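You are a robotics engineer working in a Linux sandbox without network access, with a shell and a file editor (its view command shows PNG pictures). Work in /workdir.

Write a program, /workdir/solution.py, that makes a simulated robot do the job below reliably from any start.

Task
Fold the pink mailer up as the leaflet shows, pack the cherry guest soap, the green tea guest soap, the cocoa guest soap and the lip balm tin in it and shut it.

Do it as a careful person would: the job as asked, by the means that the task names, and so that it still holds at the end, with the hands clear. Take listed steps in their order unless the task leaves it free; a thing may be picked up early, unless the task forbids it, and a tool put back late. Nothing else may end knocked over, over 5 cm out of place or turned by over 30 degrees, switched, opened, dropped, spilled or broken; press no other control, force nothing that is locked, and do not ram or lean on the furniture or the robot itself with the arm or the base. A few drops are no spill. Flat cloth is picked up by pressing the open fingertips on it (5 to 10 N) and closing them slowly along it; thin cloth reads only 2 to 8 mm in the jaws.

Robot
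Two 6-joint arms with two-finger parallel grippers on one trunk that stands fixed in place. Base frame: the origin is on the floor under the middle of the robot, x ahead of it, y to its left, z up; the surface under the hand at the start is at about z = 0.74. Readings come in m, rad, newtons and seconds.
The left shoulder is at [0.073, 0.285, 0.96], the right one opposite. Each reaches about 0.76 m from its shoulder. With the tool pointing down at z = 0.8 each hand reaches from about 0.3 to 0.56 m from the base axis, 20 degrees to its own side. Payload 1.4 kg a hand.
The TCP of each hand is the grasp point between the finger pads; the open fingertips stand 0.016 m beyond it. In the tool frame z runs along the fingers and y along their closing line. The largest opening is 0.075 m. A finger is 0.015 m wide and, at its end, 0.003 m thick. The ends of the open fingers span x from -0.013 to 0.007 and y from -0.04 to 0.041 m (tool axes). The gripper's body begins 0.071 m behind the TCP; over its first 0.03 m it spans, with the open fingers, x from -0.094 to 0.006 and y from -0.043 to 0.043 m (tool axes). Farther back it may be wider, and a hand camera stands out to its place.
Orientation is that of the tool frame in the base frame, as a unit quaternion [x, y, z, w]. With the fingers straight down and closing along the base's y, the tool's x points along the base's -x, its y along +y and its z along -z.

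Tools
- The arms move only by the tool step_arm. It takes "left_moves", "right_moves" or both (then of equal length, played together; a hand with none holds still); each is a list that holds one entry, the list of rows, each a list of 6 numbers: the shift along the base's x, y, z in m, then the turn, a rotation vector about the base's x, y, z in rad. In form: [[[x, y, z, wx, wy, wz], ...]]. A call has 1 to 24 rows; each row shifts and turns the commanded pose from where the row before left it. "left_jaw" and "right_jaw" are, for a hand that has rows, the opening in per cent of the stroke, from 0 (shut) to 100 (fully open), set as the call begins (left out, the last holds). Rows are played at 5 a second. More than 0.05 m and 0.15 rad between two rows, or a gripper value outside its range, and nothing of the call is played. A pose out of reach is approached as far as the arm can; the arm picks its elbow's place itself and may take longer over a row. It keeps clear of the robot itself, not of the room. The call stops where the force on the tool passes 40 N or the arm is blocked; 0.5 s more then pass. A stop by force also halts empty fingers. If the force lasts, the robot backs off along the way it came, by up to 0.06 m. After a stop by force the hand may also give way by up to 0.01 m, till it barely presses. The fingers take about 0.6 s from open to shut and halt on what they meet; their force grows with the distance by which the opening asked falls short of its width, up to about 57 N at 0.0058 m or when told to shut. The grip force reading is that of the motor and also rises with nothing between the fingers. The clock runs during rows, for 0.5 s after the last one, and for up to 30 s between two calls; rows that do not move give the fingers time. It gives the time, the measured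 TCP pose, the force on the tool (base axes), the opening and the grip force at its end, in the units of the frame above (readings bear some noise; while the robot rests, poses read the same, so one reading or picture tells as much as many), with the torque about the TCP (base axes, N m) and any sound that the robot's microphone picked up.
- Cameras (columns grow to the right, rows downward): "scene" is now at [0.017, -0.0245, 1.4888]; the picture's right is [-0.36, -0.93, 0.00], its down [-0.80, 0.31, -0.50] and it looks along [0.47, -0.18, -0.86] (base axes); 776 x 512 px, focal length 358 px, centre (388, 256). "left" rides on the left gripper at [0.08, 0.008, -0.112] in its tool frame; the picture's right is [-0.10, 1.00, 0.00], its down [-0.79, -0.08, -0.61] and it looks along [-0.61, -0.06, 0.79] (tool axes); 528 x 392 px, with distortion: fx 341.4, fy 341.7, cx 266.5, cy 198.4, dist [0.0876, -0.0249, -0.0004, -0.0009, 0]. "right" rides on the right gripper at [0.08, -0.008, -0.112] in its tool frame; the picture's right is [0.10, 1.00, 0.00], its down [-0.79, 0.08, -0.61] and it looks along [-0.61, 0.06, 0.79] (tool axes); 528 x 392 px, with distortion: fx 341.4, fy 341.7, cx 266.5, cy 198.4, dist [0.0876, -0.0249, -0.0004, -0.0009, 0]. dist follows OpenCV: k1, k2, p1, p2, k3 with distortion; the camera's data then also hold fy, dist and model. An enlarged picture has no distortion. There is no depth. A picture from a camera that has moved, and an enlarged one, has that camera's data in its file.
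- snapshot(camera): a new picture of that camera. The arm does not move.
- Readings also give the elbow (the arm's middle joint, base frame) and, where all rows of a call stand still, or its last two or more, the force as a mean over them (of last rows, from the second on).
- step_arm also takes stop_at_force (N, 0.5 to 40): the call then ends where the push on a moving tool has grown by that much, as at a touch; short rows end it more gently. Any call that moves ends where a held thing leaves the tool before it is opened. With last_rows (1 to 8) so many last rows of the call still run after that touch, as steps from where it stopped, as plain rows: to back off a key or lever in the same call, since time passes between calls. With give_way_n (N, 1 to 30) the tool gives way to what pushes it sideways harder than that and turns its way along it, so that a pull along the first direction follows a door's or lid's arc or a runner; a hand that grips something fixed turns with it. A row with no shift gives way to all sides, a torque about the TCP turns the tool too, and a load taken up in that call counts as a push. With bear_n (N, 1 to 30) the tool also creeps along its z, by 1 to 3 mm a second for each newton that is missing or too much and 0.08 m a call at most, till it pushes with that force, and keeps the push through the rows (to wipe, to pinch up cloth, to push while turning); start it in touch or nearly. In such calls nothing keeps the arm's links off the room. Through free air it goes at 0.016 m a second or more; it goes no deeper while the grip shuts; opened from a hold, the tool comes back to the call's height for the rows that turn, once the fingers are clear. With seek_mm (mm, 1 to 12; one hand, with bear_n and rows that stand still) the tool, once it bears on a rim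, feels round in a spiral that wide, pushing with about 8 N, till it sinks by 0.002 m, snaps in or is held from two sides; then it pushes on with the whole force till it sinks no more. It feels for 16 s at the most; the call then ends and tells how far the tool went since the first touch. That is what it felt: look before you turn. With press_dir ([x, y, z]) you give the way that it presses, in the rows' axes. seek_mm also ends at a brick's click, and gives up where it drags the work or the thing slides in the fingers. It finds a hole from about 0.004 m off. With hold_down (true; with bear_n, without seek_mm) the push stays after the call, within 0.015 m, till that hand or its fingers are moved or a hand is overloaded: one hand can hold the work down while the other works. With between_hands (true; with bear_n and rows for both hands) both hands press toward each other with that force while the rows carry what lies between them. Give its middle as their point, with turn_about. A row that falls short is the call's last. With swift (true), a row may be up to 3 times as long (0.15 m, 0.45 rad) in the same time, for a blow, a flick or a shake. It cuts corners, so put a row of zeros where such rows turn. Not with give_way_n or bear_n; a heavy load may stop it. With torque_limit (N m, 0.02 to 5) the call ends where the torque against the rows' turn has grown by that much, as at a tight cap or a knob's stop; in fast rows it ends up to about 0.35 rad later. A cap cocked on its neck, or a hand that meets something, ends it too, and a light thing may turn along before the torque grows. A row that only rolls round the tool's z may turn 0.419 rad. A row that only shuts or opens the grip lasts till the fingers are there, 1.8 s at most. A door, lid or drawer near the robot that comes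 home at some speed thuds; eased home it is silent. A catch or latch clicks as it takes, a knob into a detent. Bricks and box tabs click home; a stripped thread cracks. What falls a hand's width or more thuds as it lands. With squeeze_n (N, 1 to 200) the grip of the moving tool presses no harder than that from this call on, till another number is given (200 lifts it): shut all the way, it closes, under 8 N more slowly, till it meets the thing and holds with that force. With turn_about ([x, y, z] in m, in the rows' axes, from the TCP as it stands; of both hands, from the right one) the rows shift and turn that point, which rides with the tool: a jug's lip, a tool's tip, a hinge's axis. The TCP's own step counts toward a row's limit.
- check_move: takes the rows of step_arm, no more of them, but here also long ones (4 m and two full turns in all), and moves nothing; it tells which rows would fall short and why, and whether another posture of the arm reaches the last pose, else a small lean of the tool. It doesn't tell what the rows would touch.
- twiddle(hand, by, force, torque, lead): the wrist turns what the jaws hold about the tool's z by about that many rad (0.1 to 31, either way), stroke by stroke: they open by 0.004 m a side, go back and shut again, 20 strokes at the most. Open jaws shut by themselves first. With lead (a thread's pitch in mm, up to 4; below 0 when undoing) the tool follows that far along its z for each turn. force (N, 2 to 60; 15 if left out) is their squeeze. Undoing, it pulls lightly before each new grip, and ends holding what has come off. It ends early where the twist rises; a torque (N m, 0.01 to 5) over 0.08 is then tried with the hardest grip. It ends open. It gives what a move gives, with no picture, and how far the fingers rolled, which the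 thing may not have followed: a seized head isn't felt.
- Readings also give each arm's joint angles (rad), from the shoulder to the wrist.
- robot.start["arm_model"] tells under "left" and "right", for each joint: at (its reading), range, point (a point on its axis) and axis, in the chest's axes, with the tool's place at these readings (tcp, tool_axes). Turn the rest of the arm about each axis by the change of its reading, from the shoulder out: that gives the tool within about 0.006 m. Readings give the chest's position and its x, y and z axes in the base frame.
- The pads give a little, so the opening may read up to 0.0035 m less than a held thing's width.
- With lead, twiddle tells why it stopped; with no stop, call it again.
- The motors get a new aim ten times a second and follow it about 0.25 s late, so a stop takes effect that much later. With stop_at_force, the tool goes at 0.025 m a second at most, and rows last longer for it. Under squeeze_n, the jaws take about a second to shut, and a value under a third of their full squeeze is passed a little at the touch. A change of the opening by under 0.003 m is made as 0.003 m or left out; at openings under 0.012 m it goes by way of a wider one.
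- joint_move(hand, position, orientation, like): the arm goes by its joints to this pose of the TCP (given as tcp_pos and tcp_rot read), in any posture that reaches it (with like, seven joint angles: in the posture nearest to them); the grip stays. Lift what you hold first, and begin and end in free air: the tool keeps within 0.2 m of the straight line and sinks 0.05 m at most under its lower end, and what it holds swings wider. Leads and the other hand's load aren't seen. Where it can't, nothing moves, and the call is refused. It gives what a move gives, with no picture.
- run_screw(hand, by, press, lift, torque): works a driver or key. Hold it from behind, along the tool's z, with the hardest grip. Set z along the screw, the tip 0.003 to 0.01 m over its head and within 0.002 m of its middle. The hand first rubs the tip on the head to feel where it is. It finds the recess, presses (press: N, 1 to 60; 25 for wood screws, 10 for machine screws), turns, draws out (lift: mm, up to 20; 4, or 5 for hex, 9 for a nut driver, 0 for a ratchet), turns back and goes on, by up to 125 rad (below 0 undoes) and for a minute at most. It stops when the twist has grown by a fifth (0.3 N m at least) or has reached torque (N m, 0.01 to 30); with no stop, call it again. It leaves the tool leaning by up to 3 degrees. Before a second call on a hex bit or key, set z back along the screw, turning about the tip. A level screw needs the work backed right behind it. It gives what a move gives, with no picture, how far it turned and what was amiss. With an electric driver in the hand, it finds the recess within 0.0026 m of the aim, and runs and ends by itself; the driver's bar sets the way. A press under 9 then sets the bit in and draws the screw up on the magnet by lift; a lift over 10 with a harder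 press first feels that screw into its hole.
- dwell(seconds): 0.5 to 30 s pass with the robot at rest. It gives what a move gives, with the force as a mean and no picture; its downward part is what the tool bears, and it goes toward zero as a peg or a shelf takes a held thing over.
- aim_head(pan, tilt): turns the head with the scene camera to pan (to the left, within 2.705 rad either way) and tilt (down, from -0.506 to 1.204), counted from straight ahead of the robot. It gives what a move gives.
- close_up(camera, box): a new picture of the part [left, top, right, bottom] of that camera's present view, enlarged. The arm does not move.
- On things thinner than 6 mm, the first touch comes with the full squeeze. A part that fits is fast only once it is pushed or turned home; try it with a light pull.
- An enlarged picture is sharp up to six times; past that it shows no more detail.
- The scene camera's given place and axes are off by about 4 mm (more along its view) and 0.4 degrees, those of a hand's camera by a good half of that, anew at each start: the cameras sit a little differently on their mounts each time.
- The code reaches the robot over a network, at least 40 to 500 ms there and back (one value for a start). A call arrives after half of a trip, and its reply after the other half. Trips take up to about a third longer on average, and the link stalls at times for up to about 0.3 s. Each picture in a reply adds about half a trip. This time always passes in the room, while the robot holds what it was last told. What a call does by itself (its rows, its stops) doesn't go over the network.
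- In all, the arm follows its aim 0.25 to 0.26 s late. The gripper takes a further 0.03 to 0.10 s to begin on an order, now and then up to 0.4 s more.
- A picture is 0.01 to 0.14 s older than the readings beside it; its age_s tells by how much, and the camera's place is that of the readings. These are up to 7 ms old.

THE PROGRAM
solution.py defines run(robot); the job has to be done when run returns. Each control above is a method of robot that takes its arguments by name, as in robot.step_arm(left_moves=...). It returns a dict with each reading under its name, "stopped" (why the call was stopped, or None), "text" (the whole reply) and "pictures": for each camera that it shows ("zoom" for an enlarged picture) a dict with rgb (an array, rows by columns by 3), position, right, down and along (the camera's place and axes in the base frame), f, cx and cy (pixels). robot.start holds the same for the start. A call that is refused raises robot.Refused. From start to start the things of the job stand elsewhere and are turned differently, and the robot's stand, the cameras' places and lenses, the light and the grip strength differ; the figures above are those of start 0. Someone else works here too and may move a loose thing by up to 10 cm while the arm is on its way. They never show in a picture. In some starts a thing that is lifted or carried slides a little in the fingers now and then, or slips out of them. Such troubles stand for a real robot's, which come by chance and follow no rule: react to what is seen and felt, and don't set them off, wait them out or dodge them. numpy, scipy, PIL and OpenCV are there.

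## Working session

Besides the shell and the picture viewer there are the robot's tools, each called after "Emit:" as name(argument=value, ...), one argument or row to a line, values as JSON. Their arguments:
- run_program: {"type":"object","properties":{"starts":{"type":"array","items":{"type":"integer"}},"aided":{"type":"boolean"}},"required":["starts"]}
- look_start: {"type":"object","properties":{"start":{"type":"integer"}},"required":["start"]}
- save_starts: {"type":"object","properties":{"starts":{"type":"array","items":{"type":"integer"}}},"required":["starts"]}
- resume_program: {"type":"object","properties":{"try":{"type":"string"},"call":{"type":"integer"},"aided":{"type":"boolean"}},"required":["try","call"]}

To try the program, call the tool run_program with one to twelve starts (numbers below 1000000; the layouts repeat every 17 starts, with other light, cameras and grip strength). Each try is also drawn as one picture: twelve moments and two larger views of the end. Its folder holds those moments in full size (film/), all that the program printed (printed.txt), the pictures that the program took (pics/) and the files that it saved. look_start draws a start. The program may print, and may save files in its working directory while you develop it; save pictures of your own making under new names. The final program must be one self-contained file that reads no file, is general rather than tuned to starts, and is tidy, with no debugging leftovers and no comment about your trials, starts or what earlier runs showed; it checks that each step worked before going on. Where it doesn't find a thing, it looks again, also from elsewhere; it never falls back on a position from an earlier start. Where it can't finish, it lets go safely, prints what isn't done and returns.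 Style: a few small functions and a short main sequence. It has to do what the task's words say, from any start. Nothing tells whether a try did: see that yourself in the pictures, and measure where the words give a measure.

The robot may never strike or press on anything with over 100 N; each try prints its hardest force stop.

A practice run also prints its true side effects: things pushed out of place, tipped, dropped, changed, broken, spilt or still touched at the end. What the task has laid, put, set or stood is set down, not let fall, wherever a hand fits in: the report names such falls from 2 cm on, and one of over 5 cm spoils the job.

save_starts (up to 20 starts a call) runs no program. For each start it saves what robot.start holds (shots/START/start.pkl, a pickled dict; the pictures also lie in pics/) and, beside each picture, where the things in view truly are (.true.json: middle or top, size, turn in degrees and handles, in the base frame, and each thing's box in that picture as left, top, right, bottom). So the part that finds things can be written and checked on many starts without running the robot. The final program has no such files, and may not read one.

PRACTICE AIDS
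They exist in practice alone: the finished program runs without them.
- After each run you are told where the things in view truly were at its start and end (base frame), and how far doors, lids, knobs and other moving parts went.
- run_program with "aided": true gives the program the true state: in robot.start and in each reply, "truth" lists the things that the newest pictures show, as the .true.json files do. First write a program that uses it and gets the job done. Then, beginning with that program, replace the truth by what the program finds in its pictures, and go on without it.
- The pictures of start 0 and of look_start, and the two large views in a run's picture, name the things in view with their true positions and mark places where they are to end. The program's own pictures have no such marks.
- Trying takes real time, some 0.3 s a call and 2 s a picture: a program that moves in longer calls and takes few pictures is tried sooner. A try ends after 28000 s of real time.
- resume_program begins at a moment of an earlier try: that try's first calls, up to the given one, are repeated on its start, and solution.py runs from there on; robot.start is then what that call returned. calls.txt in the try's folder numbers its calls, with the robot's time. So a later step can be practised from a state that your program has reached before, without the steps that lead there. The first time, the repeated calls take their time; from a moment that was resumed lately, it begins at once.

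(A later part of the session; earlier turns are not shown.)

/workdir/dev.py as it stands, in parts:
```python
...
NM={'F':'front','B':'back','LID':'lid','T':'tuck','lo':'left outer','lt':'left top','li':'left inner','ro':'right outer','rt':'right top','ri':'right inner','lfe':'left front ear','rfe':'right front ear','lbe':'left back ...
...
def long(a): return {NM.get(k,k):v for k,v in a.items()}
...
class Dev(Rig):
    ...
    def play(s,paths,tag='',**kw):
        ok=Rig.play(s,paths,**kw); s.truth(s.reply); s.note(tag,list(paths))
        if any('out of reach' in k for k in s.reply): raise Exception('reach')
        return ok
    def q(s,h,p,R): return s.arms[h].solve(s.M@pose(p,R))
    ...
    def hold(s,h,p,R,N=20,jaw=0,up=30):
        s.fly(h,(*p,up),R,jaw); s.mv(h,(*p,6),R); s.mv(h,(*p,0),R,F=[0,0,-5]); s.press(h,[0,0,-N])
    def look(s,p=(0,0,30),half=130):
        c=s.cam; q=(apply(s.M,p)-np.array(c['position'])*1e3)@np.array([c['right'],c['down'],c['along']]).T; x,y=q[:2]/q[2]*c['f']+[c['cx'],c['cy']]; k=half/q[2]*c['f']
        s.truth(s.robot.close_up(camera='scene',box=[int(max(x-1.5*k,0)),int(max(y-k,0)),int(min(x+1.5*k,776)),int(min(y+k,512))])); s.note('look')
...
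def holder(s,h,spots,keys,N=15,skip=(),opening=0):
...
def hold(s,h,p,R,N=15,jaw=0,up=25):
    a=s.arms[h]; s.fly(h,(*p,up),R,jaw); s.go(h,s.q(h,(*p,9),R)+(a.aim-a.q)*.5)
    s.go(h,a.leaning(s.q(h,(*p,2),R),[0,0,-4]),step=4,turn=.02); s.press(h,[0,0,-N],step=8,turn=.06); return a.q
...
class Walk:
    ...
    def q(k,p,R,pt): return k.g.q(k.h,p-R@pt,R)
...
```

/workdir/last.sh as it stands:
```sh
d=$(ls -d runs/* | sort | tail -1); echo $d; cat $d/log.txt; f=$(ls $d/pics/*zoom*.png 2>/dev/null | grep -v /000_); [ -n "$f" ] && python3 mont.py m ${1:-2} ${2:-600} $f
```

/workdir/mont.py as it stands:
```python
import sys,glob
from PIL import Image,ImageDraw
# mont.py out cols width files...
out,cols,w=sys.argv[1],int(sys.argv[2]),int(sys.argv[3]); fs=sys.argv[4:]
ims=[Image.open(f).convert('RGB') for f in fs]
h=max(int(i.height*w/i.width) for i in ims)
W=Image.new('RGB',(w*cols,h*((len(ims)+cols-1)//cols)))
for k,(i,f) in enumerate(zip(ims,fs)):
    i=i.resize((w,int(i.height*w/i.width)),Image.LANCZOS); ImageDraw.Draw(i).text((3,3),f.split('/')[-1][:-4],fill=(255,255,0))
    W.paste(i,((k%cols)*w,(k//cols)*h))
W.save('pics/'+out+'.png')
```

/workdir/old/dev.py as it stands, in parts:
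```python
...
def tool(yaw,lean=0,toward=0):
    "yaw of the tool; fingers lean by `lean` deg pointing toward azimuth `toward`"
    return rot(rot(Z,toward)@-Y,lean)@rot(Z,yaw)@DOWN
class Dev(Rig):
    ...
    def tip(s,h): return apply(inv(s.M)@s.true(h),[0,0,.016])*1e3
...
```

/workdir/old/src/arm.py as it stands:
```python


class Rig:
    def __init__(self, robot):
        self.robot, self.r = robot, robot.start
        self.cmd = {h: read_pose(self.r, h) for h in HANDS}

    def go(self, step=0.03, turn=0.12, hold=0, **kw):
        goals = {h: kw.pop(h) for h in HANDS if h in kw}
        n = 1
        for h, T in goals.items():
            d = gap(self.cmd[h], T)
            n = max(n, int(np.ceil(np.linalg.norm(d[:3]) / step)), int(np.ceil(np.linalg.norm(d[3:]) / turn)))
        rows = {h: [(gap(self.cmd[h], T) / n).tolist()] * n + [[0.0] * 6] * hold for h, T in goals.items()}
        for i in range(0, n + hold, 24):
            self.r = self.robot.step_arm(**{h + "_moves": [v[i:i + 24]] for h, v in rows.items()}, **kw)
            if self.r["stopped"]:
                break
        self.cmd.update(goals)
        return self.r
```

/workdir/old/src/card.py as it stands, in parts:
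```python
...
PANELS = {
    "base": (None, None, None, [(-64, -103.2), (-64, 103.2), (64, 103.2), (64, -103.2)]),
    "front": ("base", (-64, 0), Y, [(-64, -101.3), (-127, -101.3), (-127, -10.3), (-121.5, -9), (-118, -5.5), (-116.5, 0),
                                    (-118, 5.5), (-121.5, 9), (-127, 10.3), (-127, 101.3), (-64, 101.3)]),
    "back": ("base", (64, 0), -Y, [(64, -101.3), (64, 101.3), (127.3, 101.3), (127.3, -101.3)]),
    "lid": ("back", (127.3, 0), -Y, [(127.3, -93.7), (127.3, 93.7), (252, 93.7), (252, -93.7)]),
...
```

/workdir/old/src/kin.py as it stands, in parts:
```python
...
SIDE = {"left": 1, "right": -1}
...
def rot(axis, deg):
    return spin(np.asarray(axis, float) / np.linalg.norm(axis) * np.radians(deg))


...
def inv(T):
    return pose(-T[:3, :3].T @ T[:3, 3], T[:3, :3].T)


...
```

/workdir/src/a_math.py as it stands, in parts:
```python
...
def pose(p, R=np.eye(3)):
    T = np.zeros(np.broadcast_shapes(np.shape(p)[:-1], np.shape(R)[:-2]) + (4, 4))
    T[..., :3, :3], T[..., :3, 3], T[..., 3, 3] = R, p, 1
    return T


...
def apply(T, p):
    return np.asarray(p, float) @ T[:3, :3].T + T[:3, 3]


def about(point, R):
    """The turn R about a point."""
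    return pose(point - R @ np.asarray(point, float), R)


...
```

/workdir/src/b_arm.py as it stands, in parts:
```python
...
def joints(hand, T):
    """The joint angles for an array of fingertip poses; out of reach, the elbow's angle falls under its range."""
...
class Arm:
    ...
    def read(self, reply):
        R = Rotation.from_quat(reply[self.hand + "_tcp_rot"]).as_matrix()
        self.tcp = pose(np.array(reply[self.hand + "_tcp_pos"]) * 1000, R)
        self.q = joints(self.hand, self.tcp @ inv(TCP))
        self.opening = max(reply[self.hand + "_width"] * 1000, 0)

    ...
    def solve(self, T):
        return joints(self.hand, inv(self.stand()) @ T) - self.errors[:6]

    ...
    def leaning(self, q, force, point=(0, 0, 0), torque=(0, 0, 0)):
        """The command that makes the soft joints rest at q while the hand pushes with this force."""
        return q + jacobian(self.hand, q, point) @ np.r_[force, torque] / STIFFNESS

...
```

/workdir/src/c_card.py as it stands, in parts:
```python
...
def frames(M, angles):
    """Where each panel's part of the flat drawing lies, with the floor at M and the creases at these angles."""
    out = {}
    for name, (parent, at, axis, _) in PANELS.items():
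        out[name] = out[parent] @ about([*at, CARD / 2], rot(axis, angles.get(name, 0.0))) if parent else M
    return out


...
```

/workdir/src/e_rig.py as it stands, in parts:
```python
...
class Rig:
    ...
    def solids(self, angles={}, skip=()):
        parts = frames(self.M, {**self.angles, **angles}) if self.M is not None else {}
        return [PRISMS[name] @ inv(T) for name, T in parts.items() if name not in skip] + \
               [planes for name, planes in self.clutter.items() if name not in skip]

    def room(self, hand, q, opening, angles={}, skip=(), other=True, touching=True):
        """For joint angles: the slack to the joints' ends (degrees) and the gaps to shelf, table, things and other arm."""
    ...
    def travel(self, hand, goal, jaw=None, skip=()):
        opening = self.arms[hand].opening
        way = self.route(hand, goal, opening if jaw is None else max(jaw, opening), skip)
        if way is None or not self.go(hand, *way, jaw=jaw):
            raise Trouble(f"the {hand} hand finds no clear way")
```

Emit:
run_program(
  starts=[14],
  aided=true,
)

```text
start 14: the program ran to its end; ended at 32 s after 23 calls; force stops 0; side effects: none; picture: runs/041_start14/film.png
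truly, at the start (base frame, m): pink mailer middle [0.412, -0.109, 0.741], turned -109.0 degrees; cherry guest soap middle [0.509, 0.232, 0.757], turned 64.0 degrees; pink mailer inside top [0.416, -0.11, 0.743], turned -109.0 degrees; green tea guest soap middle [0.419, 0.276, 0.757], turned 64.0 degrees; cocoa guest soap middle [0.371, -0.4, 0.757], turned -90.0 degrees; lip balm tin middle [0.471, -0.4, 0.757], turned -90.0 degrees; pink mailer right outer wall middle [0.367, -0.236, 0.741], turned to 0.0 degrees (shut 90.0, open 0.0); pink mailer right wall top middle [0.356, -0.269, 0.741], turned to 0.0 degrees (shut 90.0, open 0.0); pink mailer right inner wall middle [0.344, -0.302, 0.741], turned to 0.0 degrees (shut 90.0, open 0.0); pink mailer right back ear middle [0.458, -0.261, 0.741], turned to 0.0 degrees (shut 90.0, open 0.0); pink mailer right front ear middle [0.28, -0.199, 0.741], turned to -0.0 degrees (shut 90.0, open 0.0); sample board middle [0.421, -0.4, 0.744], turned -90.0 degrees; pink mailer back wall middle [0.502, -0.14, 0.741], turned to -0.0 degrees (shut 90.0, open 0.0); pink mailer front wall middle [0.322, -0.077, 0.741], turned to 0.0 degrees (shut 90.0, open 0.0); pink mailer right lid wing middle [0.554, -0.281, 0.741], turned to 0.0 degrees (shut 90.0, open 0.0); pink mailer left front ear middle [0.365, 0.044, 0.741], turned to -0.0 degrees (shut 90.0, open 0.0)
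truly, at the end (base frame, m): pink mailer middle [0.41, -0.109, 0.742], turned -109.0 degrees; cherry guest soap middle [0.509, 0.232, 0.757], turned 64.0 degrees; pink mailer inside top [0.414, -0.11, 0.743], turned -109.0 degrees; green tea guest soap middle [0.419, 0.276, 0.757], turned 64.0 degrees; cocoa guest soap middle [0.371, -0.4, 0.757], turned -90.0 degrees; lip balm tin middle [0.471, -0.4, 0.757], turned -90.0 degrees; pink mailer right front ear middle [0.279, -0.199, 0.742], turned to 0.0 degrees (shut 90.0, open 0.0); pink mailer right outer wall middle [0.366, -0.236, 0.742], turned to 0.0 degrees (shut 90.0, open 0.0); pink mailer front wall middle [0.32, -0.077, 0.742], turned to -0.0 degrees (shut 90.0, open 0.0); pink mailer right wall top middle [0.354, -0.269, 0.742], turned to 0.0 degrees (shut 90.0, open 0.0); pink mailer right inner wall middle [0.343, -0.302, 0.742], turned to 0.0 degrees (shut 90.0, open 0.0); pink mailer right back ear middle [0.457, -0.261, 0.742], turned to 0.0 degrees (shut 90.0, open 0.0); pink mailer back wall middle [0.501, -0.141, 0.742], turned to -0.0 degrees (shut 90.0, open 0.0); order board middle [0.464, 0.254, 0.744], turned 64.0 degrees; pink mailer left front ear middle [0.364, 0.044, 0.742], turned to 0.0 degrees (shut 90.0, open 0.0); sample board middle [0.421, -0.4, 0.744], turned -90.0 degrees
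truly, parts that move: pink mailer right outer wall turns from 90 (shut) to 0 (open) degrees: 0 at the start, 0 to 0 on the way, 0 at the end; pink mailer right wall top turns from 90 (shut) to 0 (open) degrees: 0 at the start, 0 to 0 on the way, 0 at the end; pink mailer right inner wall turns from 90 (shut) to 0 (open) degrees: 0 at the start, 0 to 0 on the way, 0 at the end; pink mailer right back ear turns from 90 (shut) to 0 (open) degrees: 0 at the start, 0 to 0 on the way, 0 at the end; pink mailer right front ear turns from 90 (shut) to 0 (open) degrees: -0 at the start, -0 to -0 on the way, 0 at the end; pink mailer back wall turns from 90 (shut) to 0 (open) degrees: -0 at the start, -0 to -0 on the way, -0 at the end; pink mailer front wall turns from 90 (shut) to 0 (open) degrees: 0 at the start, 0 to 0 on the way, -0 at the end; pink mailer right lid wing turns from 90 (shut) to 0 (open) degrees: 0 at the start, 0 to 0 on the way, 0 at the end
```

```bash
cd /workdir && sh last.sh
```

```text
runs/041_start14
1  l[-86.3 126.2  32.1] P[ 0.   0.2 -1.5] w75.0/0  M([0.412, -0.109, 0.741], -109.0, 0)
2  l[-87.  131.6  11.3] P[-0.  -0.  -2.5] w75.0/0 
3  l[-89.6 131.8   8.7] P[-0.1  0.  -0.7] w75.0/0 
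4  l[-90.9 132.5  -1.1] P[ 0.2 -0.2 -4.3] w75.0/0 
5  l[-91.1 133.4  -2.5] P[  0.    1.5 -14.8] w74.8/0  M([0.412, -0.109, 0.742], -109.0, 0)
6 N16 S7 l[-93.3 126.8  -2.6] P[ -0.    1.6 -14. ] w65.0/6  M([0.412, -0.107, 0.742], -110.0, 0)
7 tilt10 l[-93.2 126.6   3.9] P[  0.7   2.7 -12.8] w63.1/2 lfe=11.1
8 tilt25 l[-91.6 116.8   6.7] P[  0.8   2.1 -10.6] w37.9/0 lfe=0 M([0.413, -0.105, 0.742], -110.0, 0)
9  l[-91.4 131.6  18.4] P[ 0.2 -1.4 -0.2] w74.5/0  M([0.413, -0.104, 0.742], -110.0, 0)
10 off l[-90.  117.9  46.3] P[ 0.1 -1.2  2.2] w74.7/0  M([0.413, -0.105, 0.742], -110.0, 0)
11 look  
12  l[-229.   377.1  157.1] P[0.1 0.  0. ] w74.7/0 
13  r[ -80.9 -128.2   29.7] P[-1.5  1.4 -6.6] w75.0/0 
14  r[ -89.1 -131.4   11.3] P[-1.4  1.5 -6.8] w75.0/0 
15  r[ -87.6 -129.9    9.7] P[-1.4  1.3 -6.4] w75.0/0 
16  r[ -86.  -132.6   -0.5] P[-0.4  0.4 -5.1] w74.8/0 
17  r[ -85.8 -133.3   -1.2] P[ -0.2  -1.4 -14.9] w75.0/0 
18 N16 S7 r[ -84.8 -129.7   -0.9] P[ -0.5  -1.3 -15.8] w65.4/4  M([0.412, -0.106, 0.742], -110.0, 0)
19 tilt10 r[ -83.4 -125.4    4.4] P[  0.   -2.  -12.8] w48.4/0  M([0.412, -0.107, 0.742], -110.0, 0)
20 tilt25 r[ -84.  -114.7    6.3] P[ 0.8 -1.4 -8.9] w29.3/0  M([0.411, -0.109, 0.742], -109.0, 0)
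21  r[ -89.  -131.1   18.1] P[0.2 1.3 1.1] w75.0/0  M([0.41, -0.109, 0.742], -109.0, 0)
22 off r[ -90.7 -115.9   49. ] P[0.9 1.2 3.8] w75.0/0 
23 look  
```

```bash
cd /workdir
cat >> dev.py <<'E'

def cam(k,hq,N,Rad=3,psi=8,gam=30,lam0=9,lam=32,psi2=-3,sg=1,turn=.08,Fz=2,pan='back',lift=0):
    g,h,E,d=k.g,k.h,k.E*[1,1,0],k.d; arm=g.arms[h]; o=g.arms[OTHER[h]]; A,B=(k.L,k.S)[::sg]; W=g.M[:3,:3]
    ori=lambda p,ga,l:k.ori(sg*p,sg*ga,l)
    lean=lambda p,R,F,pt:arm.leaning(k.q(p,R,pt),W@np.array(F,float),pt)
    R=ori(psi,0,lam0); log=g.log; g.log=open('detail.txt','a')
    g.go(h,k.q(E+d*14+8*Z,R,A),jaw=k.w)
    g.go(h,lean(E+d*9-Z,R,[0,0,-3],A),step=5,turn=.03)
    H=o.leaning(hq,[*(.4*Rad*(W@d)[:2]),-N]); F=-d*(Rad+.4*Fz)-Fz*Z
    g.play({h:[lean(E-Z,R,F,A)],o.hand:[H]},step=8,turn=.06); T=inv(g.M)@arm.tip(); z0=apply(T,A); P=apply(T,B)
    st=lambda:f"{g.angles.get(pan,0):.1f}/{g.angles.get('front' if pan=='back' else pan.replace('outer','inner'),0):.1f}"
    up=lift*Z
    way=[lean(P+up,R,F*[1,1,-.5],B)] if lift else []
    way+=[lean(P+up,ori(psi,gam*.7,lam0),F,B),lean(P+up,ori(psi2,gam,lam),F,B)]
    g.go(h,*way,turn=turn); b1=st(); p1=apply(inv(g.M)@arm.tip(),B)
    g.go(h,lean(E-d*6+25*Z,ori(psi2,gam,lam+6),-d*2,B),step=8); b2=st(); p2=apply(inv(g.M)@arm.tip(),B)
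    g.go(h,k.q(E+d*25+15*Z,ori(psi2,gam,lam),B))
    r=st()
    g.go(h,k.q(E-d*12+25*Z,ori(0,0,15),B)); g.go(h,lean(E-d*12+Z,ori(0,0,15),[0,0,-4],B),step=8); g.go(h,k.q(E+25*Z,ori(0,0,15),B))
    g.log=log; print(f'R{Rad} psi{psi} gam{gam} lam0={lam0} sg{sg} lift{lift} turn{turn}: butt',z0,'cam',b1,p1,'up',b2,p2,'rest',r,'flat',st(),file=log,flush=True)
E
cat > solution.py <<'E'
exec(open('/workdir/dev.py').read())
def run(robot):
    g=Dev(robot,14); h='left'; o='right'; arm=g.arms[h]; N=14
    k=Walk(g,h,(-127,50),(-1,0),tool(-90),w=75); E=k.E
    keys=[(k.q(E,k.ori(7,0,9),k.L),k.w,{}),(k.q(E,k.ori(0,30,38),k.L),k.w,{}),(k.q(E+[30,0,15],k.ori(7,0,3),k.L),k.w,{})]
    print([g.room(h,q[0],k.w,other=False,skip=PANELS) for q in keys],file=g.log)
    P,H=g.holder(o,[(u,v,abs(v-E[1])/40) for u in (95,) for v in (30,40,50)],keys,N=N)
    hq=g.hold(o,P,H,N=N)
    g.travel(h,k.q(E+k.d*8+[0,0,30],k.ori(7,0,6),k.L),jaw=k.w)
    for kw in (dict(),dict(psi=4),dict(psi=12),dict(psi=0),dict(psi=17),dict(Rad=2),dict(Rad=4.5),dict(turn=.14),dict(lift=6),dict(lift=6,psi=3),dict(lift=6,psi=12)):
        cam(k,hq,N,**kw)
E
```

```text
(no output)
```

Emit:
run_program(
  starts=[14],
  aided=true,
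)

```text
start 14: the program ran to its end; ended at 171 s after 104 calls; force stops 0; side effects: mailer back is still touched; picture: runs/042_start14/film.png
truly, at the start (base frame, m): pink mailer middle [0.412, -0.109, 0.741], turned -109.0 degrees; cherry guest soap middle [0.509, 0.232, 0.757], turned 64.0 degrees; pink mailer inside top [0.416, -0.11, 0.743], turned -109.0 degrees; green tea guest soap middle [0.419, 0.276, 0.757], turned 64.0 degrees; cocoa guest soap middle [0.371, -0.4, 0.757], turned -90.0 degrees; lip balm tin middle [0.471, -0.4, 0.757], turned -90.0 degrees; pink mailer right outer wall middle [0.367, -0.236, 0.741], turned to 0.0 degrees (shut 90.0, open 0.0); pink mailer right wall top middle [0.356, -0.269, 0.741], turned to 0.0 degrees (shut 90.0, open 0.0); pink mailer right inner wall middle [0.344, -0.302, 0.741], turned to 0.0 degrees (shut 90.0, open 0.0); pink mailer right back ear middle [0.458, -0.261, 0.741], turned to 0.0 degrees (shut 90.0, open 0.0); pink mailer right front ear middle [0.28, -0.199, 0.741], turned to -0.0 degrees (shut 90.0, open 0.0); sample board middle [0.421, -0.4, 0.744], turned -90.0 degrees; pink mailer back wall middle [0.502, -0.14, 0.741], turned to -0.0 degrees (shut 90.0, open 0.0); pink mailer front wall middle [0.322, -0.077, 0.741], turned to 0.0 degrees (shut 90.0, open 0.0); pink mailer right lid wing middle [0.554, -0.281, 0.741], turned to 0.0 degrees (shut 90.0, open 0.0); pink mailer left front ear middle [0.365, 0.044, 0.741], turned to -0.0 degrees (shut 90.0, open 0.0)
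truly, at the end (base frame, m): pink mailer middle [0.412, -0.11, 0.742], turned -109.0 degrees; cherry guest soap middle [0.509, 0.232, 0.757], turned 64.0 degrees; pink mailer inside top [0.416, -0.111, 0.743], turned -109.0 degrees; green tea guest soap middle [0.419, 0.276, 0.757], turned 64.0 degrees; cocoa guest soap middle [0.371, -0.4, 0.757], turned -90.0 degrees; lip balm tin middle [0.471, -0.4, 0.757], turned -90.0 degrees; pink mailer back wall middle [0.502, -0.141, 0.741], turned to 0.0 degrees (shut 90.0, open 0.0); pink mailer front wall middle [0.322, -0.078, 0.742], turned to -0.0 degrees (shut 90.0, open 0.0); pink mailer left back ear middle [0.543, -0.019, 0.742], turned to 0.0 degrees (shut 90.0, open 0.0); pink mailer lid middle [0.591, -0.172, 0.742], turned to 0.1 degrees (shut 90.0, open 0.0); pink mailer left front ear middle [0.365, 0.043, 0.742], turned to 0.0 degrees (shut 90.0, open 0.0); pink mailer left lid wing middle [0.63, -0.063, 0.742], turned to 0.0 degrees (shut 90.0, open 0.0); pink mailer left outer wall middle [0.456, 0.018, 0.742], turned to 0.3 degrees (shut 90.0, open 0.0); pink mailer left wall top middle [0.468, 0.051, 0.742], turned to -0.0 degrees (shut 90.0, open 0.0); pink mailer right back ear middle [0.459, -0.262, 0.742], turned to 0.0 degrees (shut 90.0, open 0.0); pink mailer right front ear middle [0.281, -0.2, 0.742], turned to -0.0 degrees (shut 90.0, open 0.0)
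truly, parts that move: pink mailer right outer wall turns from 90 (shut) to 0 (open) degrees: 0 at the start, 0 to 0 on the way, 0 at the end; pink mailer right wall top turns from 90 (shut) to 0 (open) degrees: 0 at the start, 0 to 0 on the way, 0 at the end; pink mailer right inner wall turns from 90 (shut) to 0 (open) degrees: 0 at the start, 0 to 0 on the way, 0 at the end; pink mailer right back ear turns from 90 (shut) to 0 (open) degrees: 0 at the start, 0 to 0 on the way, 0 at the end; pink mailer right front ear turns from 90 (shut) to 0 (open) degrees: -0 at the start, -0 to -0 on the way, -0 at the end; pink mailer back wall turns from 90 (shut) to 0 (open) degrees: -0 at the start, -0 to 6.4 on the way, 0 at the end; pink mailer front wall turns from 90 (shut) to 0 (open) degrees: 0 at the start, -0.2 to 1.7 on the way, -0 at the end; pink mailer right lid wing turns from 90 (shut) to 0 (open) degrees: 0 at the start, 0 to 0 on the way, 0 at the end
```

```bash
cd /workdir && sh last.sh
```

```text
runs/042_start14
[array([ 52.6,  63. ,  33. , 244.8,  99. ]), array([ 34.9,  22.2,  17.6, 318.7,  99. ]), array([ 36.8,  97.4,  48.8, 234.2,  99. ])]
   holder right [95. 50.] lean 40 toward 120 lag 0.13 [ 30.2 243.1  28.1  25.1  36.8] 0.1s
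1  r[97.6 45.4 27.5] P[-0.4  1.  -0.6]  M([0.412, -0.109, 0.741], -109.0, 0)
2  r[97.1 51.1 13.4] P[-0.2  1.1 -1.1] 
3  r[96.5 48.4  5.6] P[-0.1  0.5 -4. ]  M([0.412, -0.109, 0.742], -109.0, 0)
4 press r[96.8 46.2  3.6] P[ -0.1   0.1 -13.3] 
5  l[-94.4  60.6  42.6] P[ 0.8  0.1 -1.8] w75.0/0 
R3 psi8 gam30 lam0=9 sg1 lift0 turn0.08: butt [-124.5   49.7   -1.7] cam 0.8/0.0 [-123.8   60.6   -0.4] up 5.2/1.3 [-123.8   57.5   16.3] rest 0.0/1.3 flat 0.0/-0.0
R3 psi4 gam30 lam0=9 sg1 lift0 turn0.08: butt [-124.2   49.    -1.2] cam 1.0/-0.0 [-123.6   60.3   -0.4] up 5.4/1.4 [-123.2   58.3   16.5] rest 0.0/1.4 flat 0.0/-0.0
R3 psi12 gam30 lam0=9 sg1 lift0 turn0.08: butt [-124.4   49.8   -1.3] cam 0.9/-0.0 [-123.3   58.8   -0.5] up 5.3/1.4 [-123.6   56.2   16.5] rest 0.0/1.4 flat 0.0/-0.0
R3 psi0 gam30 lam0=9 sg1 lift0 turn0.08: butt [-124.2   47.9   -1.4] cam 0.0/-0.0 [-124.3   59.6   -0.4] up 0.0/1.0 [-121.5   54.7   19.1] rest 0.0/1.0 flat 0.0/-0.0
R3 psi17 gam30 lam0=9 sg1 lift0 turn0.08: butt [-124.5   48.    -1.3] cam 0.0/-0.0 [-124.6   51.    -0.3] up 0.0/-0.0 [-109.7   48.9   30.3] rest 0.0/-0.0 flat 0.0/-0.0
R2 psi8 gam30 lam0=9 sg1 lift0 turn0.08: butt [-124.5   48.4   -0.8] cam 0.0/-0.0 [-124.9   56.3   -0.6] up 0.0/-0.0 [-108.6   48.2   30.6] rest 0.0/-0.0 flat 0.0/-0.0
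R4.5 psi8 gam30 lam0=9 sg1 lift0 turn0.08: butt [-123.6   48.1   -0.9] cam 1.6/-0.0 [-121.3   58.5   -0. ] up 6.4/1.7 [-121.6   55.7   18.4] rest 0.0/1.0 flat 0.0/-0.0
R3 psi8 gam30 lam0=9 sg1 lift0 turn0.14: butt [-124.6   45.8   -0.9] cam 1.0/-0.0 [-123.3   56.    -0.3] up 6.0/1.6 [-122.8   54.4   19.2] rest 0.0/1.0 flat 0.0/-0.0
R3 psi8 gam30 lam0=9 sg1 lift6 turn0.08: butt [-124.1   47.4   -1.3] cam 1.9/-0.0 [-122.5   58.9    1.5] up 5.8/1.5 [-121.6   55.5   16.5] rest 0.0/1.0 flat 0.0/-0.0
R3 psi3 gam30 lam0=9 sg1 lift6 turn0.08: butt [-124.1   46.7   -0.9] cam 0.6/-0.0 [-124.1   58.6    0.8] up 0.0/0.8 [-115.6   51.5   26. ] rest 0.0/0.8 flat 0.0/-0.0
R3 psi12 gam30 lam0=9 sg1 lift6 turn0.08: butt [-124.7   46.8   -0.9] cam 0.0/-0.0 [-114.    58.     9.4] up 0.0/-0.0 [-110.5   46.9   31.1] rest 0.0/-0.0 flat 0.0/-0.0
```

```bash
cd /workdir
python3 - <<'E'
s=open('/workdir/dev.py').read()
s=s.replace("g.go(h,lean(E-d*6+25*Z,ori(psi2,gam,lam+6),-d*2,B),step=8); b2=st()","g.go(h,lean(E-d*6,ori(psi2,gam,lam+8),-d*3.5-Z,B),step=8); b2=st()")
s=s.replace("g.go(h,k.q(E+d*25+15*Z,ori(psi2,gam,lam),B))\n    r=st()","g.go(h,k.q(E+d*15+6*Z,ori(psi2,gam,lam-10),B))\n    r=st()")
open('/workdir/dev.py','w').write(s)
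s=open('/workdir/solution.py').read()
a=s.index("    for kw in"); s=s[:a]+"""    for kw in (dict(),dict(psi=2),dict(psi=5),dict(psi=11),dict(psi=15),dict(lam0=6),dict(lam0=13),dict(lam0=13,psi=13),dict(gam=22),dict(gam=38),dict(Fz=4),dict(Fz=1),dict(Rad=7)):
        cam(k,hq,N,**{'Rad':5.5,'turn':.11,**kw})
"""
s=s.replace("N=14","N=17").replace("(k.q(E+[30,0,15],k.ori(7,0,3),k.L),k.w,{})","(k.q(E+[42,0,18],k.ori(7,0,1),k.L),k.w,{})").replace("for v in (30,40,50)","for v in (20,30,40,50)")
open('/workdir/solution.py','w').write(s)
E
```

```text
(no output)
```

Emit:
run_program(
  starts=[14],
  aided=true,
)

```text
start 14: the program ran to its end; ended at 197 s after 122 calls; force stops 0; side effects: mailer back is still touched; picture: runs/043_start14/film.png
truly, at the start (base frame, m): pink mailer middle [0.412, -0.109, 0.741], turned -109.0 degrees; cherry guest soap middle [0.509, 0.232, 0.757], turned 64.0 degrees; pink mailer inside top [0.416, -0.11, 0.743], turned -109.0 degrees; green tea guest soap middle [0.419, 0.276, 0.757], turned 64.0 degrees; cocoa guest soap middle [0.371, -0.4, 0.757], turned -90.0 degrees; lip balm tin middle [0.471, -0.4, 0.757], turned -90.0 degrees; pink mailer right outer wall middle [0.367, -0.236, 0.741], turned to 0.0 degrees (shut 90.0, open 0.0); pink mailer right wall top middle [0.356, -0.269, 0.741], turned to 0.0 degrees (shut 90.0, open 0.0); pink mailer right inner wall middle [0.344, -0.302, 0.741], turned to 0.0 degrees (shut 90.0, open 0.0); pink mailer right back ear middle [0.458, -0.261, 0.741], turned to 0.0 degrees (shut 90.0, open 0.0); pink mailer right front ear middle [0.28, -0.199, 0.741], turned to -0.0 degrees (shut 90.0, open 0.0); sample board middle [0.421, -0.4, 0.744], turned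 -90.0 degrees; pink mailer back wall middle [0.502, -0.14, 0.741], turned to -0.0 degrees (shut 90.0, open 0.0); pink mailer front wall middle [0.322, -0.077, 0.741], turned to 0.0 degrees (shut 90.0, open 0.0); pink mailer right lid wing middle [0.554, -0.281, 0.741], turned to 0.0 degrees (shut 90.0, open 0.0); pink mailer left front ear middle [0.365, 0.044, 0.741], turned to -0.0 degrees (shut 90.0, open 0.0)
truly, at the end (base frame, m): pink mailer middle [0.413, -0.108, 0.742], turned -110.0 degrees; cherry guest soap middle [0.509, 0.232, 0.757], turned 64.0 degrees; pink mailer inside top [0.417, -0.11, 0.743], turned -110.0 degrees; green tea guest soap middle [0.419, 0.276, 0.757], turned 64.0 degrees; cocoa guest soap middle [0.371, -0.4, 0.757], turned -90.0 degrees; lip balm tin middle [0.471, -0.4, 0.757], turned -90.0 degrees; pink mailer back wall middle [0.503, -0.141, 0.741], turned to 0.0 degrees (shut 90.0, open 0.0); pink mailer front wall middle [0.324, -0.076, 0.742], turned to -0.0 degrees (shut 90.0, open 0.0); pink mailer lid middle [0.591, -0.173, 0.741], turned to 0.0 degrees (shut 90.0, open 0.0); pink mailer left front ear middle [0.368, 0.045, 0.742], turned to 0.0 degrees (shut 90.0, open 0.0); pink mailer left back ear middle [0.545, -0.019, 0.742], turned to 0.0 degrees (shut 90.0, open 0.0); pink mailer left outer wall middle [0.459, 0.019, 0.742], turned to 0.5 degrees (shut 90.0, open 0.0); pink mailer right back ear middle [0.458, -0.261, 0.742], turned to 0.0 degrees (shut 90.0, open 0.0); pink mailer left lid wing middle [0.632, -0.064, 0.742], turned to 0.0 degrees (shut 90.0, open 0.0); pink mailer right lid wing middle [0.553, -0.282, 0.742], turned to 0.0 degrees (shut 90.0, open 0.0); pink mailer left wall top middle [0.471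, 0.052, 0.742], turned to -0.0 degrees (shut 90.0, open 0.0)
truly, parts that move: pink mailer right outer wall turns from 90 (shut) to 0 (open) degrees: 0 at the start, 0 to 0 on the way, 0 at the end; pink mailer right wall top turns from 90 (shut) to 0 (open) degrees: 0 at the start, 0 to 0 on the way, 0 at the end; pink mailer right inner wall turns from 90 (shut) to 0 (open) degrees: 0 at the start, 0 to 0 on the way, 0 at the end; pink mailer right back ear turns from 90 (shut) to 0 (open) degrees: 0 at the start, 0 to 0 on the way, 0 at the end; pink mailer right front ear turns from 90 (shut) to 0 (open) degrees: -0 at the start, -0 to -0 on the way, -0 at the end; pink mailer back wall turns from 90 (shut) to 0 (open) degrees: -0 at the start, -0 to 2.8 on the way, 0 at the end; pink mailer front wall turns from 90 (shut) to 0 (open) degrees: 0 at the start, -0.1 to 2 on the way, -0 at the end; pink mailer right lid wing turns from 90 (shut) to 0 (open) degrees: 0 at the start, 0 to 0 on the way, 0 at the end
```

```bash
cd /workdir && sh last.sh
```

```text
runs/043_start14
[array([ 52.6,  63. ,  33. , 244.8,  99. ]), array([ 34.9,  22.2,  17.6, 318.7,  99. ]), array([ 30.5, 111.3,  51.9, 229.5,  99. ])]
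   holder right [95. 20.] lean 30 toward 100 lag 0.13 [ 42.2 230.8  30.6  27.6  29.4] 0.1s
1  r[93.2 13.  28.8] P[-0.1  0.7  0.1]  M([0.412, -0.109, 0.741], -109.0, 0)
2  r[94.4 17.8  8.6] P[ 0.1  1.1 -0.8] 
3  r[95.8 17.8  4.2] P[-0.1  0.6 -4. ]  M([0.412, -0.109, 0.742], -109.0, 0)
4 press r[96.2 15.3  1.8] P[ -0.2   0.1 -16.2] 
5  l[-94.7  60.3  42.9] P[ 0.7  0.1 -1.9] w75.0/0 
R5.5 psi8 gam30 lam0=9 sg1 lift0 turn0.11: butt [-123.4   50.2   -1.2] cam 1.7/0.0 [-120.8   61.5   -0.2] up 2.3/0.0 [-120.6   57.5    0.3] rest -0.0/0.0 flat -0.0/0.0
R5.5 psi2 gam30 lam0=9 sg1 lift0 turn0.11: butt [-123.1   49.    -0.6] cam 1.1/0.0 [-121.8   60.8   -0.3] up 2.2/0.0 [-120.6   56.4   -0.1] rest -0.0/0.0 flat -0.0/0.0
R5.5 psi5 gam30 lam0=9 sg1 lift0 turn0.11: butt [-123.1   49.    -1. ] cam 1.6/0.0 [-120.6   60.1   -0.4] up 2.5/0.0 [-118.9   56.4   -0.1] rest -0.0/0.5 flat -0.0/-0.0
R5.5 psi11 gam30 lam0=9 sg1 lift0 turn0.11: butt [-123.2   48.9   -1.3] cam 1.6/-0.0 [-120.8   59.3   -0.3] up 2.6/-0.0 [-119.2   54.7    0.5] rest -0.0/0.5 flat -0.0/-0.1
R5.5 psi15 gam30 lam0=9 sg1 lift0 turn0.11: butt [-123.1   48.3   -1.3] cam 1.3/1.2 [-120.3   58.3    0. ] up 2.3/1.2 [-119.3   54.     0.2] rest -0.0/1.2 flat -0.0/-0.0
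R5.5 psi8 gam30 lam0=6 sg1 lift0 turn0.11: butt [-122.8   48.3   -1. ] cam 1.0/2.0 [-120.4   59.2   -0.5] up 2.6/2.0 [-118.2   53.9    1. ] rest 0.0/1.3 flat 0.0/-0.0
R5.5 psi8 gam30 lam0=13 sg1 lift0 turn0.11: butt [-122.9   47.6   -0.8] cam 1.6/-0.0 [-121.3   56.1    0. ] up 2.3/-0.0 [-120.4   53.5    0.3] rest -0.0/-0.0 flat -0.0/-0.0
R5.5 psi13 gam30 lam0=13 sg1 lift0 turn0.11: butt [-123.6   47.4   -0.9] cam 1.6/-0.0 [-122.4   56.9   -0.2] up 2.4/-0.0 [-120.9   54.2   -0.2] rest -0.0/-0.0 flat -0.0/-0.0
R5.5 psi8 gam22 lam0=9 sg1 lift0 turn0.11: butt [-123.5   48.1   -1.3] cam 1.3/-0.0 [-122.9   58.5   -0.2] up 2.7/-0.0 [-119.8   53.7    0.2] rest -0.0/0.6 flat -0.0/-0.0
R5.5 psi8 gam38 lam0=9 sg1 lift0 turn0.11: butt [-124.3   47.5   -1.4] cam 1.9/-0.0 [-121.    57.3   -0.4] up 2.8/0.5 [-119.2   53.6   -0.2] rest -0.0/0.5 flat -0.0/-0.0
R5.5 psi8 gam30 lam0=9 sg1 lift0 turn0.11: butt [-123.7   47.9   -1.6] cam 1.6/-0.0 [-121.6   59.    -0.8] up 2.7/-0.0 [-119.8   53.7   -0.1] rest -0.0/0.5 flat -0.0/-0.0
R5.5 psi8 gam30 lam0=9 sg1 lift0 turn0.11: butt [-123.6   48.3    0.1] cam 1.6/-0.0 [-120.9   58.7    0.1] up 2.7/-0.0 [-119.4   54.3    0.1] rest -0.0/0.5 flat -0.0/-0.0
R7 psi8 gam30 lam0=9 sg1 lift0 turn0.11: butt [-122.9   47.    -0.7] cam 1.7/-0.0 [-120.5   57.7   -0.2] up 2.7/-0.0 [-119.6   52.8    0.6] rest -0.0/0.5 flat -0.0/-0.0
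```

```bash
cd /workdir
cat >> dev.py <<'E'

def enter(k,hq,N,Rad=5.5,psi=8,gam=28,lam0=9,lam=34,sg=1,lam2=40):
    g,h,E,d=k.g,k.h,k.E*[1,1,0],k.d; arm=g.arms[h]; o=g.arms[OTHER[h]]; A,B=(k.L,k.S)[::sg]; W=g.M[:3,:3]
    ori=lambda p,ga,l:k.ori(sg*p,sg*ga,l)
    lean=lambda p,R,F,pt:arm.leaning(k.q(p,R,pt),W@np.array(F,float),pt)
    R=ori(psi,0,lam0)
    g.travel(h,k.q(E+d*12+25*Z,R,A),jaw=75); g.go(h,k.q(E+d*12+8*Z,R,A)+(arm.aim-arm.q)*.5)
    g.go(h,lean(E+d*9-Z,R,[0,0,-3],A),step=5,turn=.03)
    H=o.leaning(hq,[*(.4*Rad*(W@d)[:2]),-N]); F=-d*(Rad+.8)-2*Z
    g.play({h:[lean(E-Z,R,F,A)],o.hand:[H]},step=8,turn=.06,tag='butt'); P=apply(inv(g.M)@arm.tip(),B)
    g.go(h,lean(P,ori(psi,gam*.7,lam0),F,B),lean(P,ori(-3,gam,lam),F,B),lean(P,ori(0,gam,lam2),F*.8,B),turn=.11,tag='cam')
def swung(p,b,f): return apply(about([64,0,1.5],rot(Y,b))@frames(np.eye(4),{'front':f})['front'],p)
def park(g,h,**kw): g.travel(h,joints(h,pose([330,330*SIDE[h],920],tool(0))),**kw)
def leave(g,h,up=30,**kw):
    a=g.arms[h]; g.go(h,a.q,a.solve(pose(up*Z)@a.tip()),tag='leave',**kw)
E
cat > solution.py <<'E'
exec(open('/workdir/dev.py').read())
def run(robot):
    g=Dev(robot,14); h='left'; o='right'; arm=g.arms[h]; N=17
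    k=Walk(g,h,(-127,50),(-1,0),tool(-90),w=75); E=k.E; W=g.M[:3,:3]
    def at(b,f,D,gam,lam,w): 
        pt=np.array([0,np.sign(k.L[1])*w/2,-D]); return k.q(swung(E,b,f),k.ori(0,gam,lam),pt),pt
    keys=[(k.q(E,k.ori(7,0,9),k.L),k.w,{}),(k.q(E,k.ori(0,30,38),k.L),k.w,{}),(k.q(E+[42,0,18],k.ori(7,0,1),k.L),k.w,{}),(at(45,8,30,0,35,30)[0],30,{}),(at(30,8,30,0,35,75)[0],75,{})]
    P,H=g.holder(o,[(u,v,abs(v-E[1])/40) for u in (95,) for v in (0,10,20,30,40,50)],keys,N=N)
    hq=g.hold(o,P,H,N=N)
    enter(k,hq,N); g.frozen=1
    def sw(b,f,D,gam,lam,w,R,**kw):
        q,pt=at(b,f,D,gam,lam,w); F=rot(Y,b)@[R,0,1.3]; return arm.leaning(q,W@F,pt)
    g.go(h,sw(8,3,8,25,40,75,3),sw(16,5,12,15,40,75,3),step=15,tag='b16')
    g.go(h,sw(30,8,25,0,40,75,2),step=20,tag='b30')
    g.look((-60,30,80),120)
    g.go(h,sw(42,8,32,0,38,25,1),jaw=25,step=20,tag='b42')
    g.go(h,sw(42,8,32,0,40,3,0),jaw=0,rest=2,tag='grip')
    g.look((0,0,80),190)
E
```

```text
(no output)
```

Emit:
run_program(
  starts=[14],
  aided=true,
)

```text
start 14: the program ran to its end; ended at 24 s after 15 calls; force stops 0; side effects: mailer front is still touched; mailer back is still touched; picture: runs/044_start14/film.png
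truly, at the start (base frame, m): pink mailer middle [0.412, -0.109, 0.741], turned -109.0 degrees; cherry guest soap middle [0.509, 0.232, 0.757], turned 64.0 degrees; pink mailer inside top [0.416, -0.11, 0.743], turned -109.0 degrees; green tea guest soap middle [0.419, 0.276, 0.757], turned 64.0 degrees; cocoa guest soap middle [0.371, -0.4, 0.757], turned -90.0 degrees; lip balm tin middle [0.471, -0.4, 0.757], turned -90.0 degrees; pink mailer right outer wall middle [0.367, -0.236, 0.741], turned to 0.0 degrees (shut 90.0, open 0.0); pink mailer right wall top middle [0.356, -0.269, 0.741], turned to 0.0 degrees (shut 90.0, open 0.0); pink mailer right inner wall middle [0.344, -0.302, 0.741], turned to 0.0 degrees (shut 90.0, open 0.0); pink mailer right back ear middle [0.458, -0.261, 0.741], turned to 0.0 degrees (shut 90.0, open 0.0); pink mailer right front ear middle [0.28, -0.199, 0.741], turned to -0.0 degrees (shut 90.0, open 0.0); sample board middle [0.421, -0.4, 0.744], turned -90.0 degrees; pink mailer back wall middle [0.502, -0.14, 0.741], turned to -0.0 degrees (shut 90.0, open 0.0); pink mailer front wall middle [0.322, -0.077, 0.741], turned to 0.0 degrees (shut 90.0, open 0.0); pink mailer right lid wing middle [0.554, -0.281, 0.741], turned to 0.0 degrees (shut 90.0, open 0.0); pink mailer left front ear middle [0.365, 0.044, 0.741], turned to -0.0 degrees (shut 90.0, open 0.0)
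truly, at the end (base frame, m): pink mailer middle [0.43, -0.115, 0.787], turned -109.0 degrees; cherry guest soap middle [0.509, 0.232, 0.757], turned 64.0 degrees; pink mailer inside top [0.433, -0.116, 0.785], turned -109.0 degrees; green tea guest soap middle [0.419, 0.276, 0.757], turned 64.0 degrees; cocoa guest soap middle [0.371, -0.4, 0.757], turned -90.0 degrees; lip balm tin middle [0.471, -0.4, 0.757], turned -90.0 degrees; pink mailer back wall middle [0.502, -0.141, 0.742], turned to 44.4 degrees (shut 90.0, open 0.0); pink mailer front wall middle [0.368, -0.093, 0.856], turned to 5.8 degrees (shut 90.0, open 0.0); pink mailer left front ear middle [0.411, 0.028, 0.855], turned to -0.0 degrees (shut 90.0, open 0.0); pink mailer lid middle [0.591, -0.172, 0.742], turned to 0.4 degrees (shut 90.0, open 0.0); pink mailer right back ear middle [0.458, -0.261, 0.742], turned to 0.0 degrees (shut 90.0, open 0.0); pink mailer left back ear middle [0.544, -0.019, 0.742], turned to 0.0 degrees (shut 90.0, open 0.0); pink mailer left outer wall middle [0.475, 0.012, 0.787], turned to 1.2 degrees (shut 90.0, open 0.0); pink mailer right lid wing middle [0.554, -0.281, 0.742], turned to 0.0 degrees (shut 90.0, open 0.0); pink mailer left lid wing middle [0.63, -0.063, 0.742], turned to 0.0 degrees (shut 90.0, open 0.0); pink mailer right outer wall middle [0.385, -0.242, 0.787], turned to 1.3 degrees (shut 90.0, open 0.0)
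truly, parts that move: pink mailer right outer wall turns from 90 (shut) to 0 (open) degrees: 0 at the start, 0 to 1.3 on the way, 1.3 at the end; pink mailer right wall top turns from 90 (shut) to 0 (open) degrees: 0 at the start, 0 to 0 on the way, 0 at the end; pink mailer right inner wall turns from 90 (shut) to 0 (open) degrees: 0 at the start, 0 to 0 on the way, 0 at the end; pink mailer right back ear turns from 90 (shut) to 0 (open) degrees: 0 at the start, 0 to 0 on the way, 0 at the end; pink mailer right front ear turns from 90 (shut) to 0 (open) degrees: -0 at the start, -0 to -0 on the way, -0 at the end; pink mailer back wall turns from 90 (shut) to 0 (open) degrees: -0 at the start, -0 to 44.4 on the way, 44.4 at the end; pink mailer front wall turns from 90 (shut) to 0 (open) degrees: 0 at the start, 0 to 5.8 on the way, 5.8 at the end; pink mailer right lid wing turns from 90 (shut) to 0 (open) degrees: 0 at the start, 0 to 0 on the way, 0 at the end
```

```bash
cd /workdir && sh last.sh
```

```text
runs/044_start14
   holder right [95. 10.] lean 30 toward 100 lag 0.13 [ 44.3 227.5  30.6  27.6  36.2] 0.3s
1  r[93.2  2.6 27.2] P[-0.1  0.9 -0.2]  M([0.412, -0.109, 0.741], -109.0, 0)
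2  r[95.6  9.7 11. ] P[-0.   0.8 -0.7] 
3  r[95.7  7.9  4. ] P[-0.1  0.5 -3.8]  M([0.412, -0.109, 0.742], -109.0, 0)
4 press r[96.3  5.3  1.9] P[ -0.2   0.2 -16.5] 
5  l[-99.3  61.7  37.4] P[ 0.6  0.  -0.9] w75.0/0 
6  l[-100.9   60.5   16.9] P[ 0.4  0.1 -0.8] w75.0/0 
7  l[-101.5   62.1    3.6] P[ 0.3  0.1 -1.2] w74.8/0 
8 butt l[-87.7  61.1   5.6] P[ 5.4  0.1 -0.6] w75.0/0 r[93.9  5.9  1.5] P[ -2.   -0.3 -16.2] 
9 cam l[-92.5  57.8  30.8] P[2.5 1.3 1.9] w75.0/0 B=3.4 F=0.8 lo=0.5 M([0.412, -0.109, 0.745], -109.0, 3)
10 b16 l[-85.5  56.3  63.3] P[-1.2  0.3  4.8] w75.0/0 B=12.7 F=4.2 lo=1.1 M([0.413, -0.109, 0.756], -109.0, 13)
11 b30 l[-61.5  58.4 103.6] P[ 1.6 -0.4  2.8] w75.0/0 B=27.3 F=5.8 ro=1.3 M([0.419, -0.111, 0.771], -109.0, 28)
12 look  
13 b42 l[-44.3  52.9 119.3] P[ 0.9 -0.1  1. ] w25.3/0 B=42.1 M([0.428, -0.114, 0.785], -109.0, 42)
14 grip l[-47.8  50.6 116.6] P[ 1.  -0.4  1.9] w2.2/59 B=44.4 M([0.43, -0.115, 0.787], -109.0, 45)
15 look  
```

View /workdir/pics/m.png

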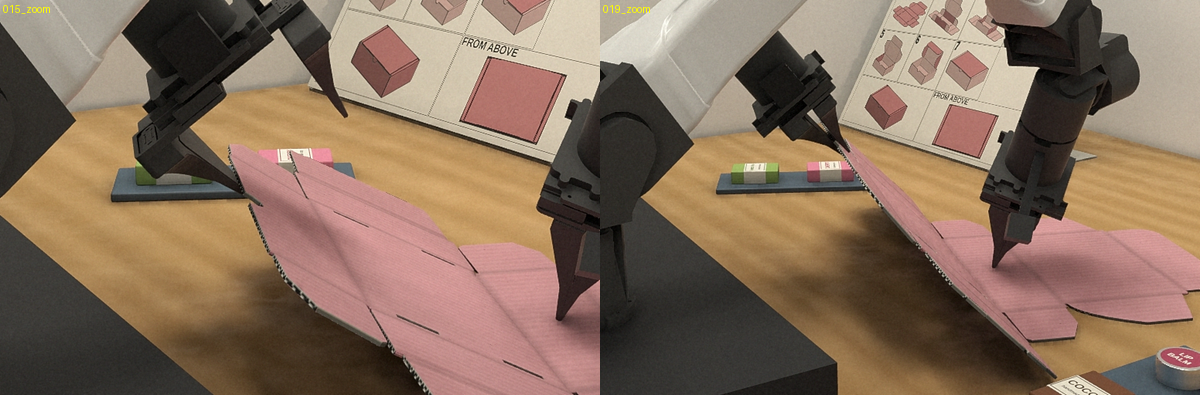

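```bash
cd /workdir
python3 - <<'E'
s=open('/workdir/src/e_rig.py').read()
s=s.replace('parts = frames(self.M, {**self.angles, **angles}) if self.M is not None else {}','parts = frames(angles.get("floor", self.M), {**self.angles, **angles}) if self.M is not None else {}')
open('/workdir/src/e_rig.py','w').write(s)
E
cat >> dev.py <<'E'

def part(g,name,st): st=long(st); return frames(st.get('floor',g.M),{**g.angles,**st})[NM.get(name,name)]
def carry(g,h,name,G,states,F=(0,0,0),T=(0,0,0),pt=(0,0,0)):
    a=g.arms[h]; W=g.M[:3,:3]
    return [a.leaning(a.solve(part(g,name,st)@G),W@np.array(F,float),pt,W@np.array(T,float)) for st in states]
def tipped(M,b,at=-64): return M@about([at,0,0],rot(Y,b))
def rolled(M,b,at): return M@about([0,at,0],rot(X,b))
E
cat > solution.py <<'E'
exec(open('/workdir/dev.py').read())
def run(robot):
    g=Dev(robot,14,('044_start14',14)); g.frozen=1; h='left'; o='right'; arm=g.arms[h]
    G=inv(part(g,'F',{'floor':g.M@about([64,0,1.5],rot(Y,44.4))}))@arm.tip(); print(G,file=g.log)
    leave(g,o,60); park(g,o)
    g.go(h,*carry(g,h,'F',G,[{'floor':g.M@about([64,0,1.5],rot(Y,b)),'F':f} for b,f in ((25,35),(8,60))],F=[0,0,-1],T=[0,200,0]),tag='lower')
    g.go(h,*carry(g,h,'F',G,[{'F':f} for f in (80,95,108)],F=[0,0,-3],T=[0,250,0]),tag='fold')
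    g.look((0,0,60),190)
    g.go(h,*carry(g,h,'F',G,[{'F':85}],F=[0,0,-1]),tag='relax')
    print(inv(part(g,'F',{}))@arm.tip(),file=g.log)
    pickle.dump(G,open('/workdir/G.pkl','wb'))
E
```

```text
(no output)
```

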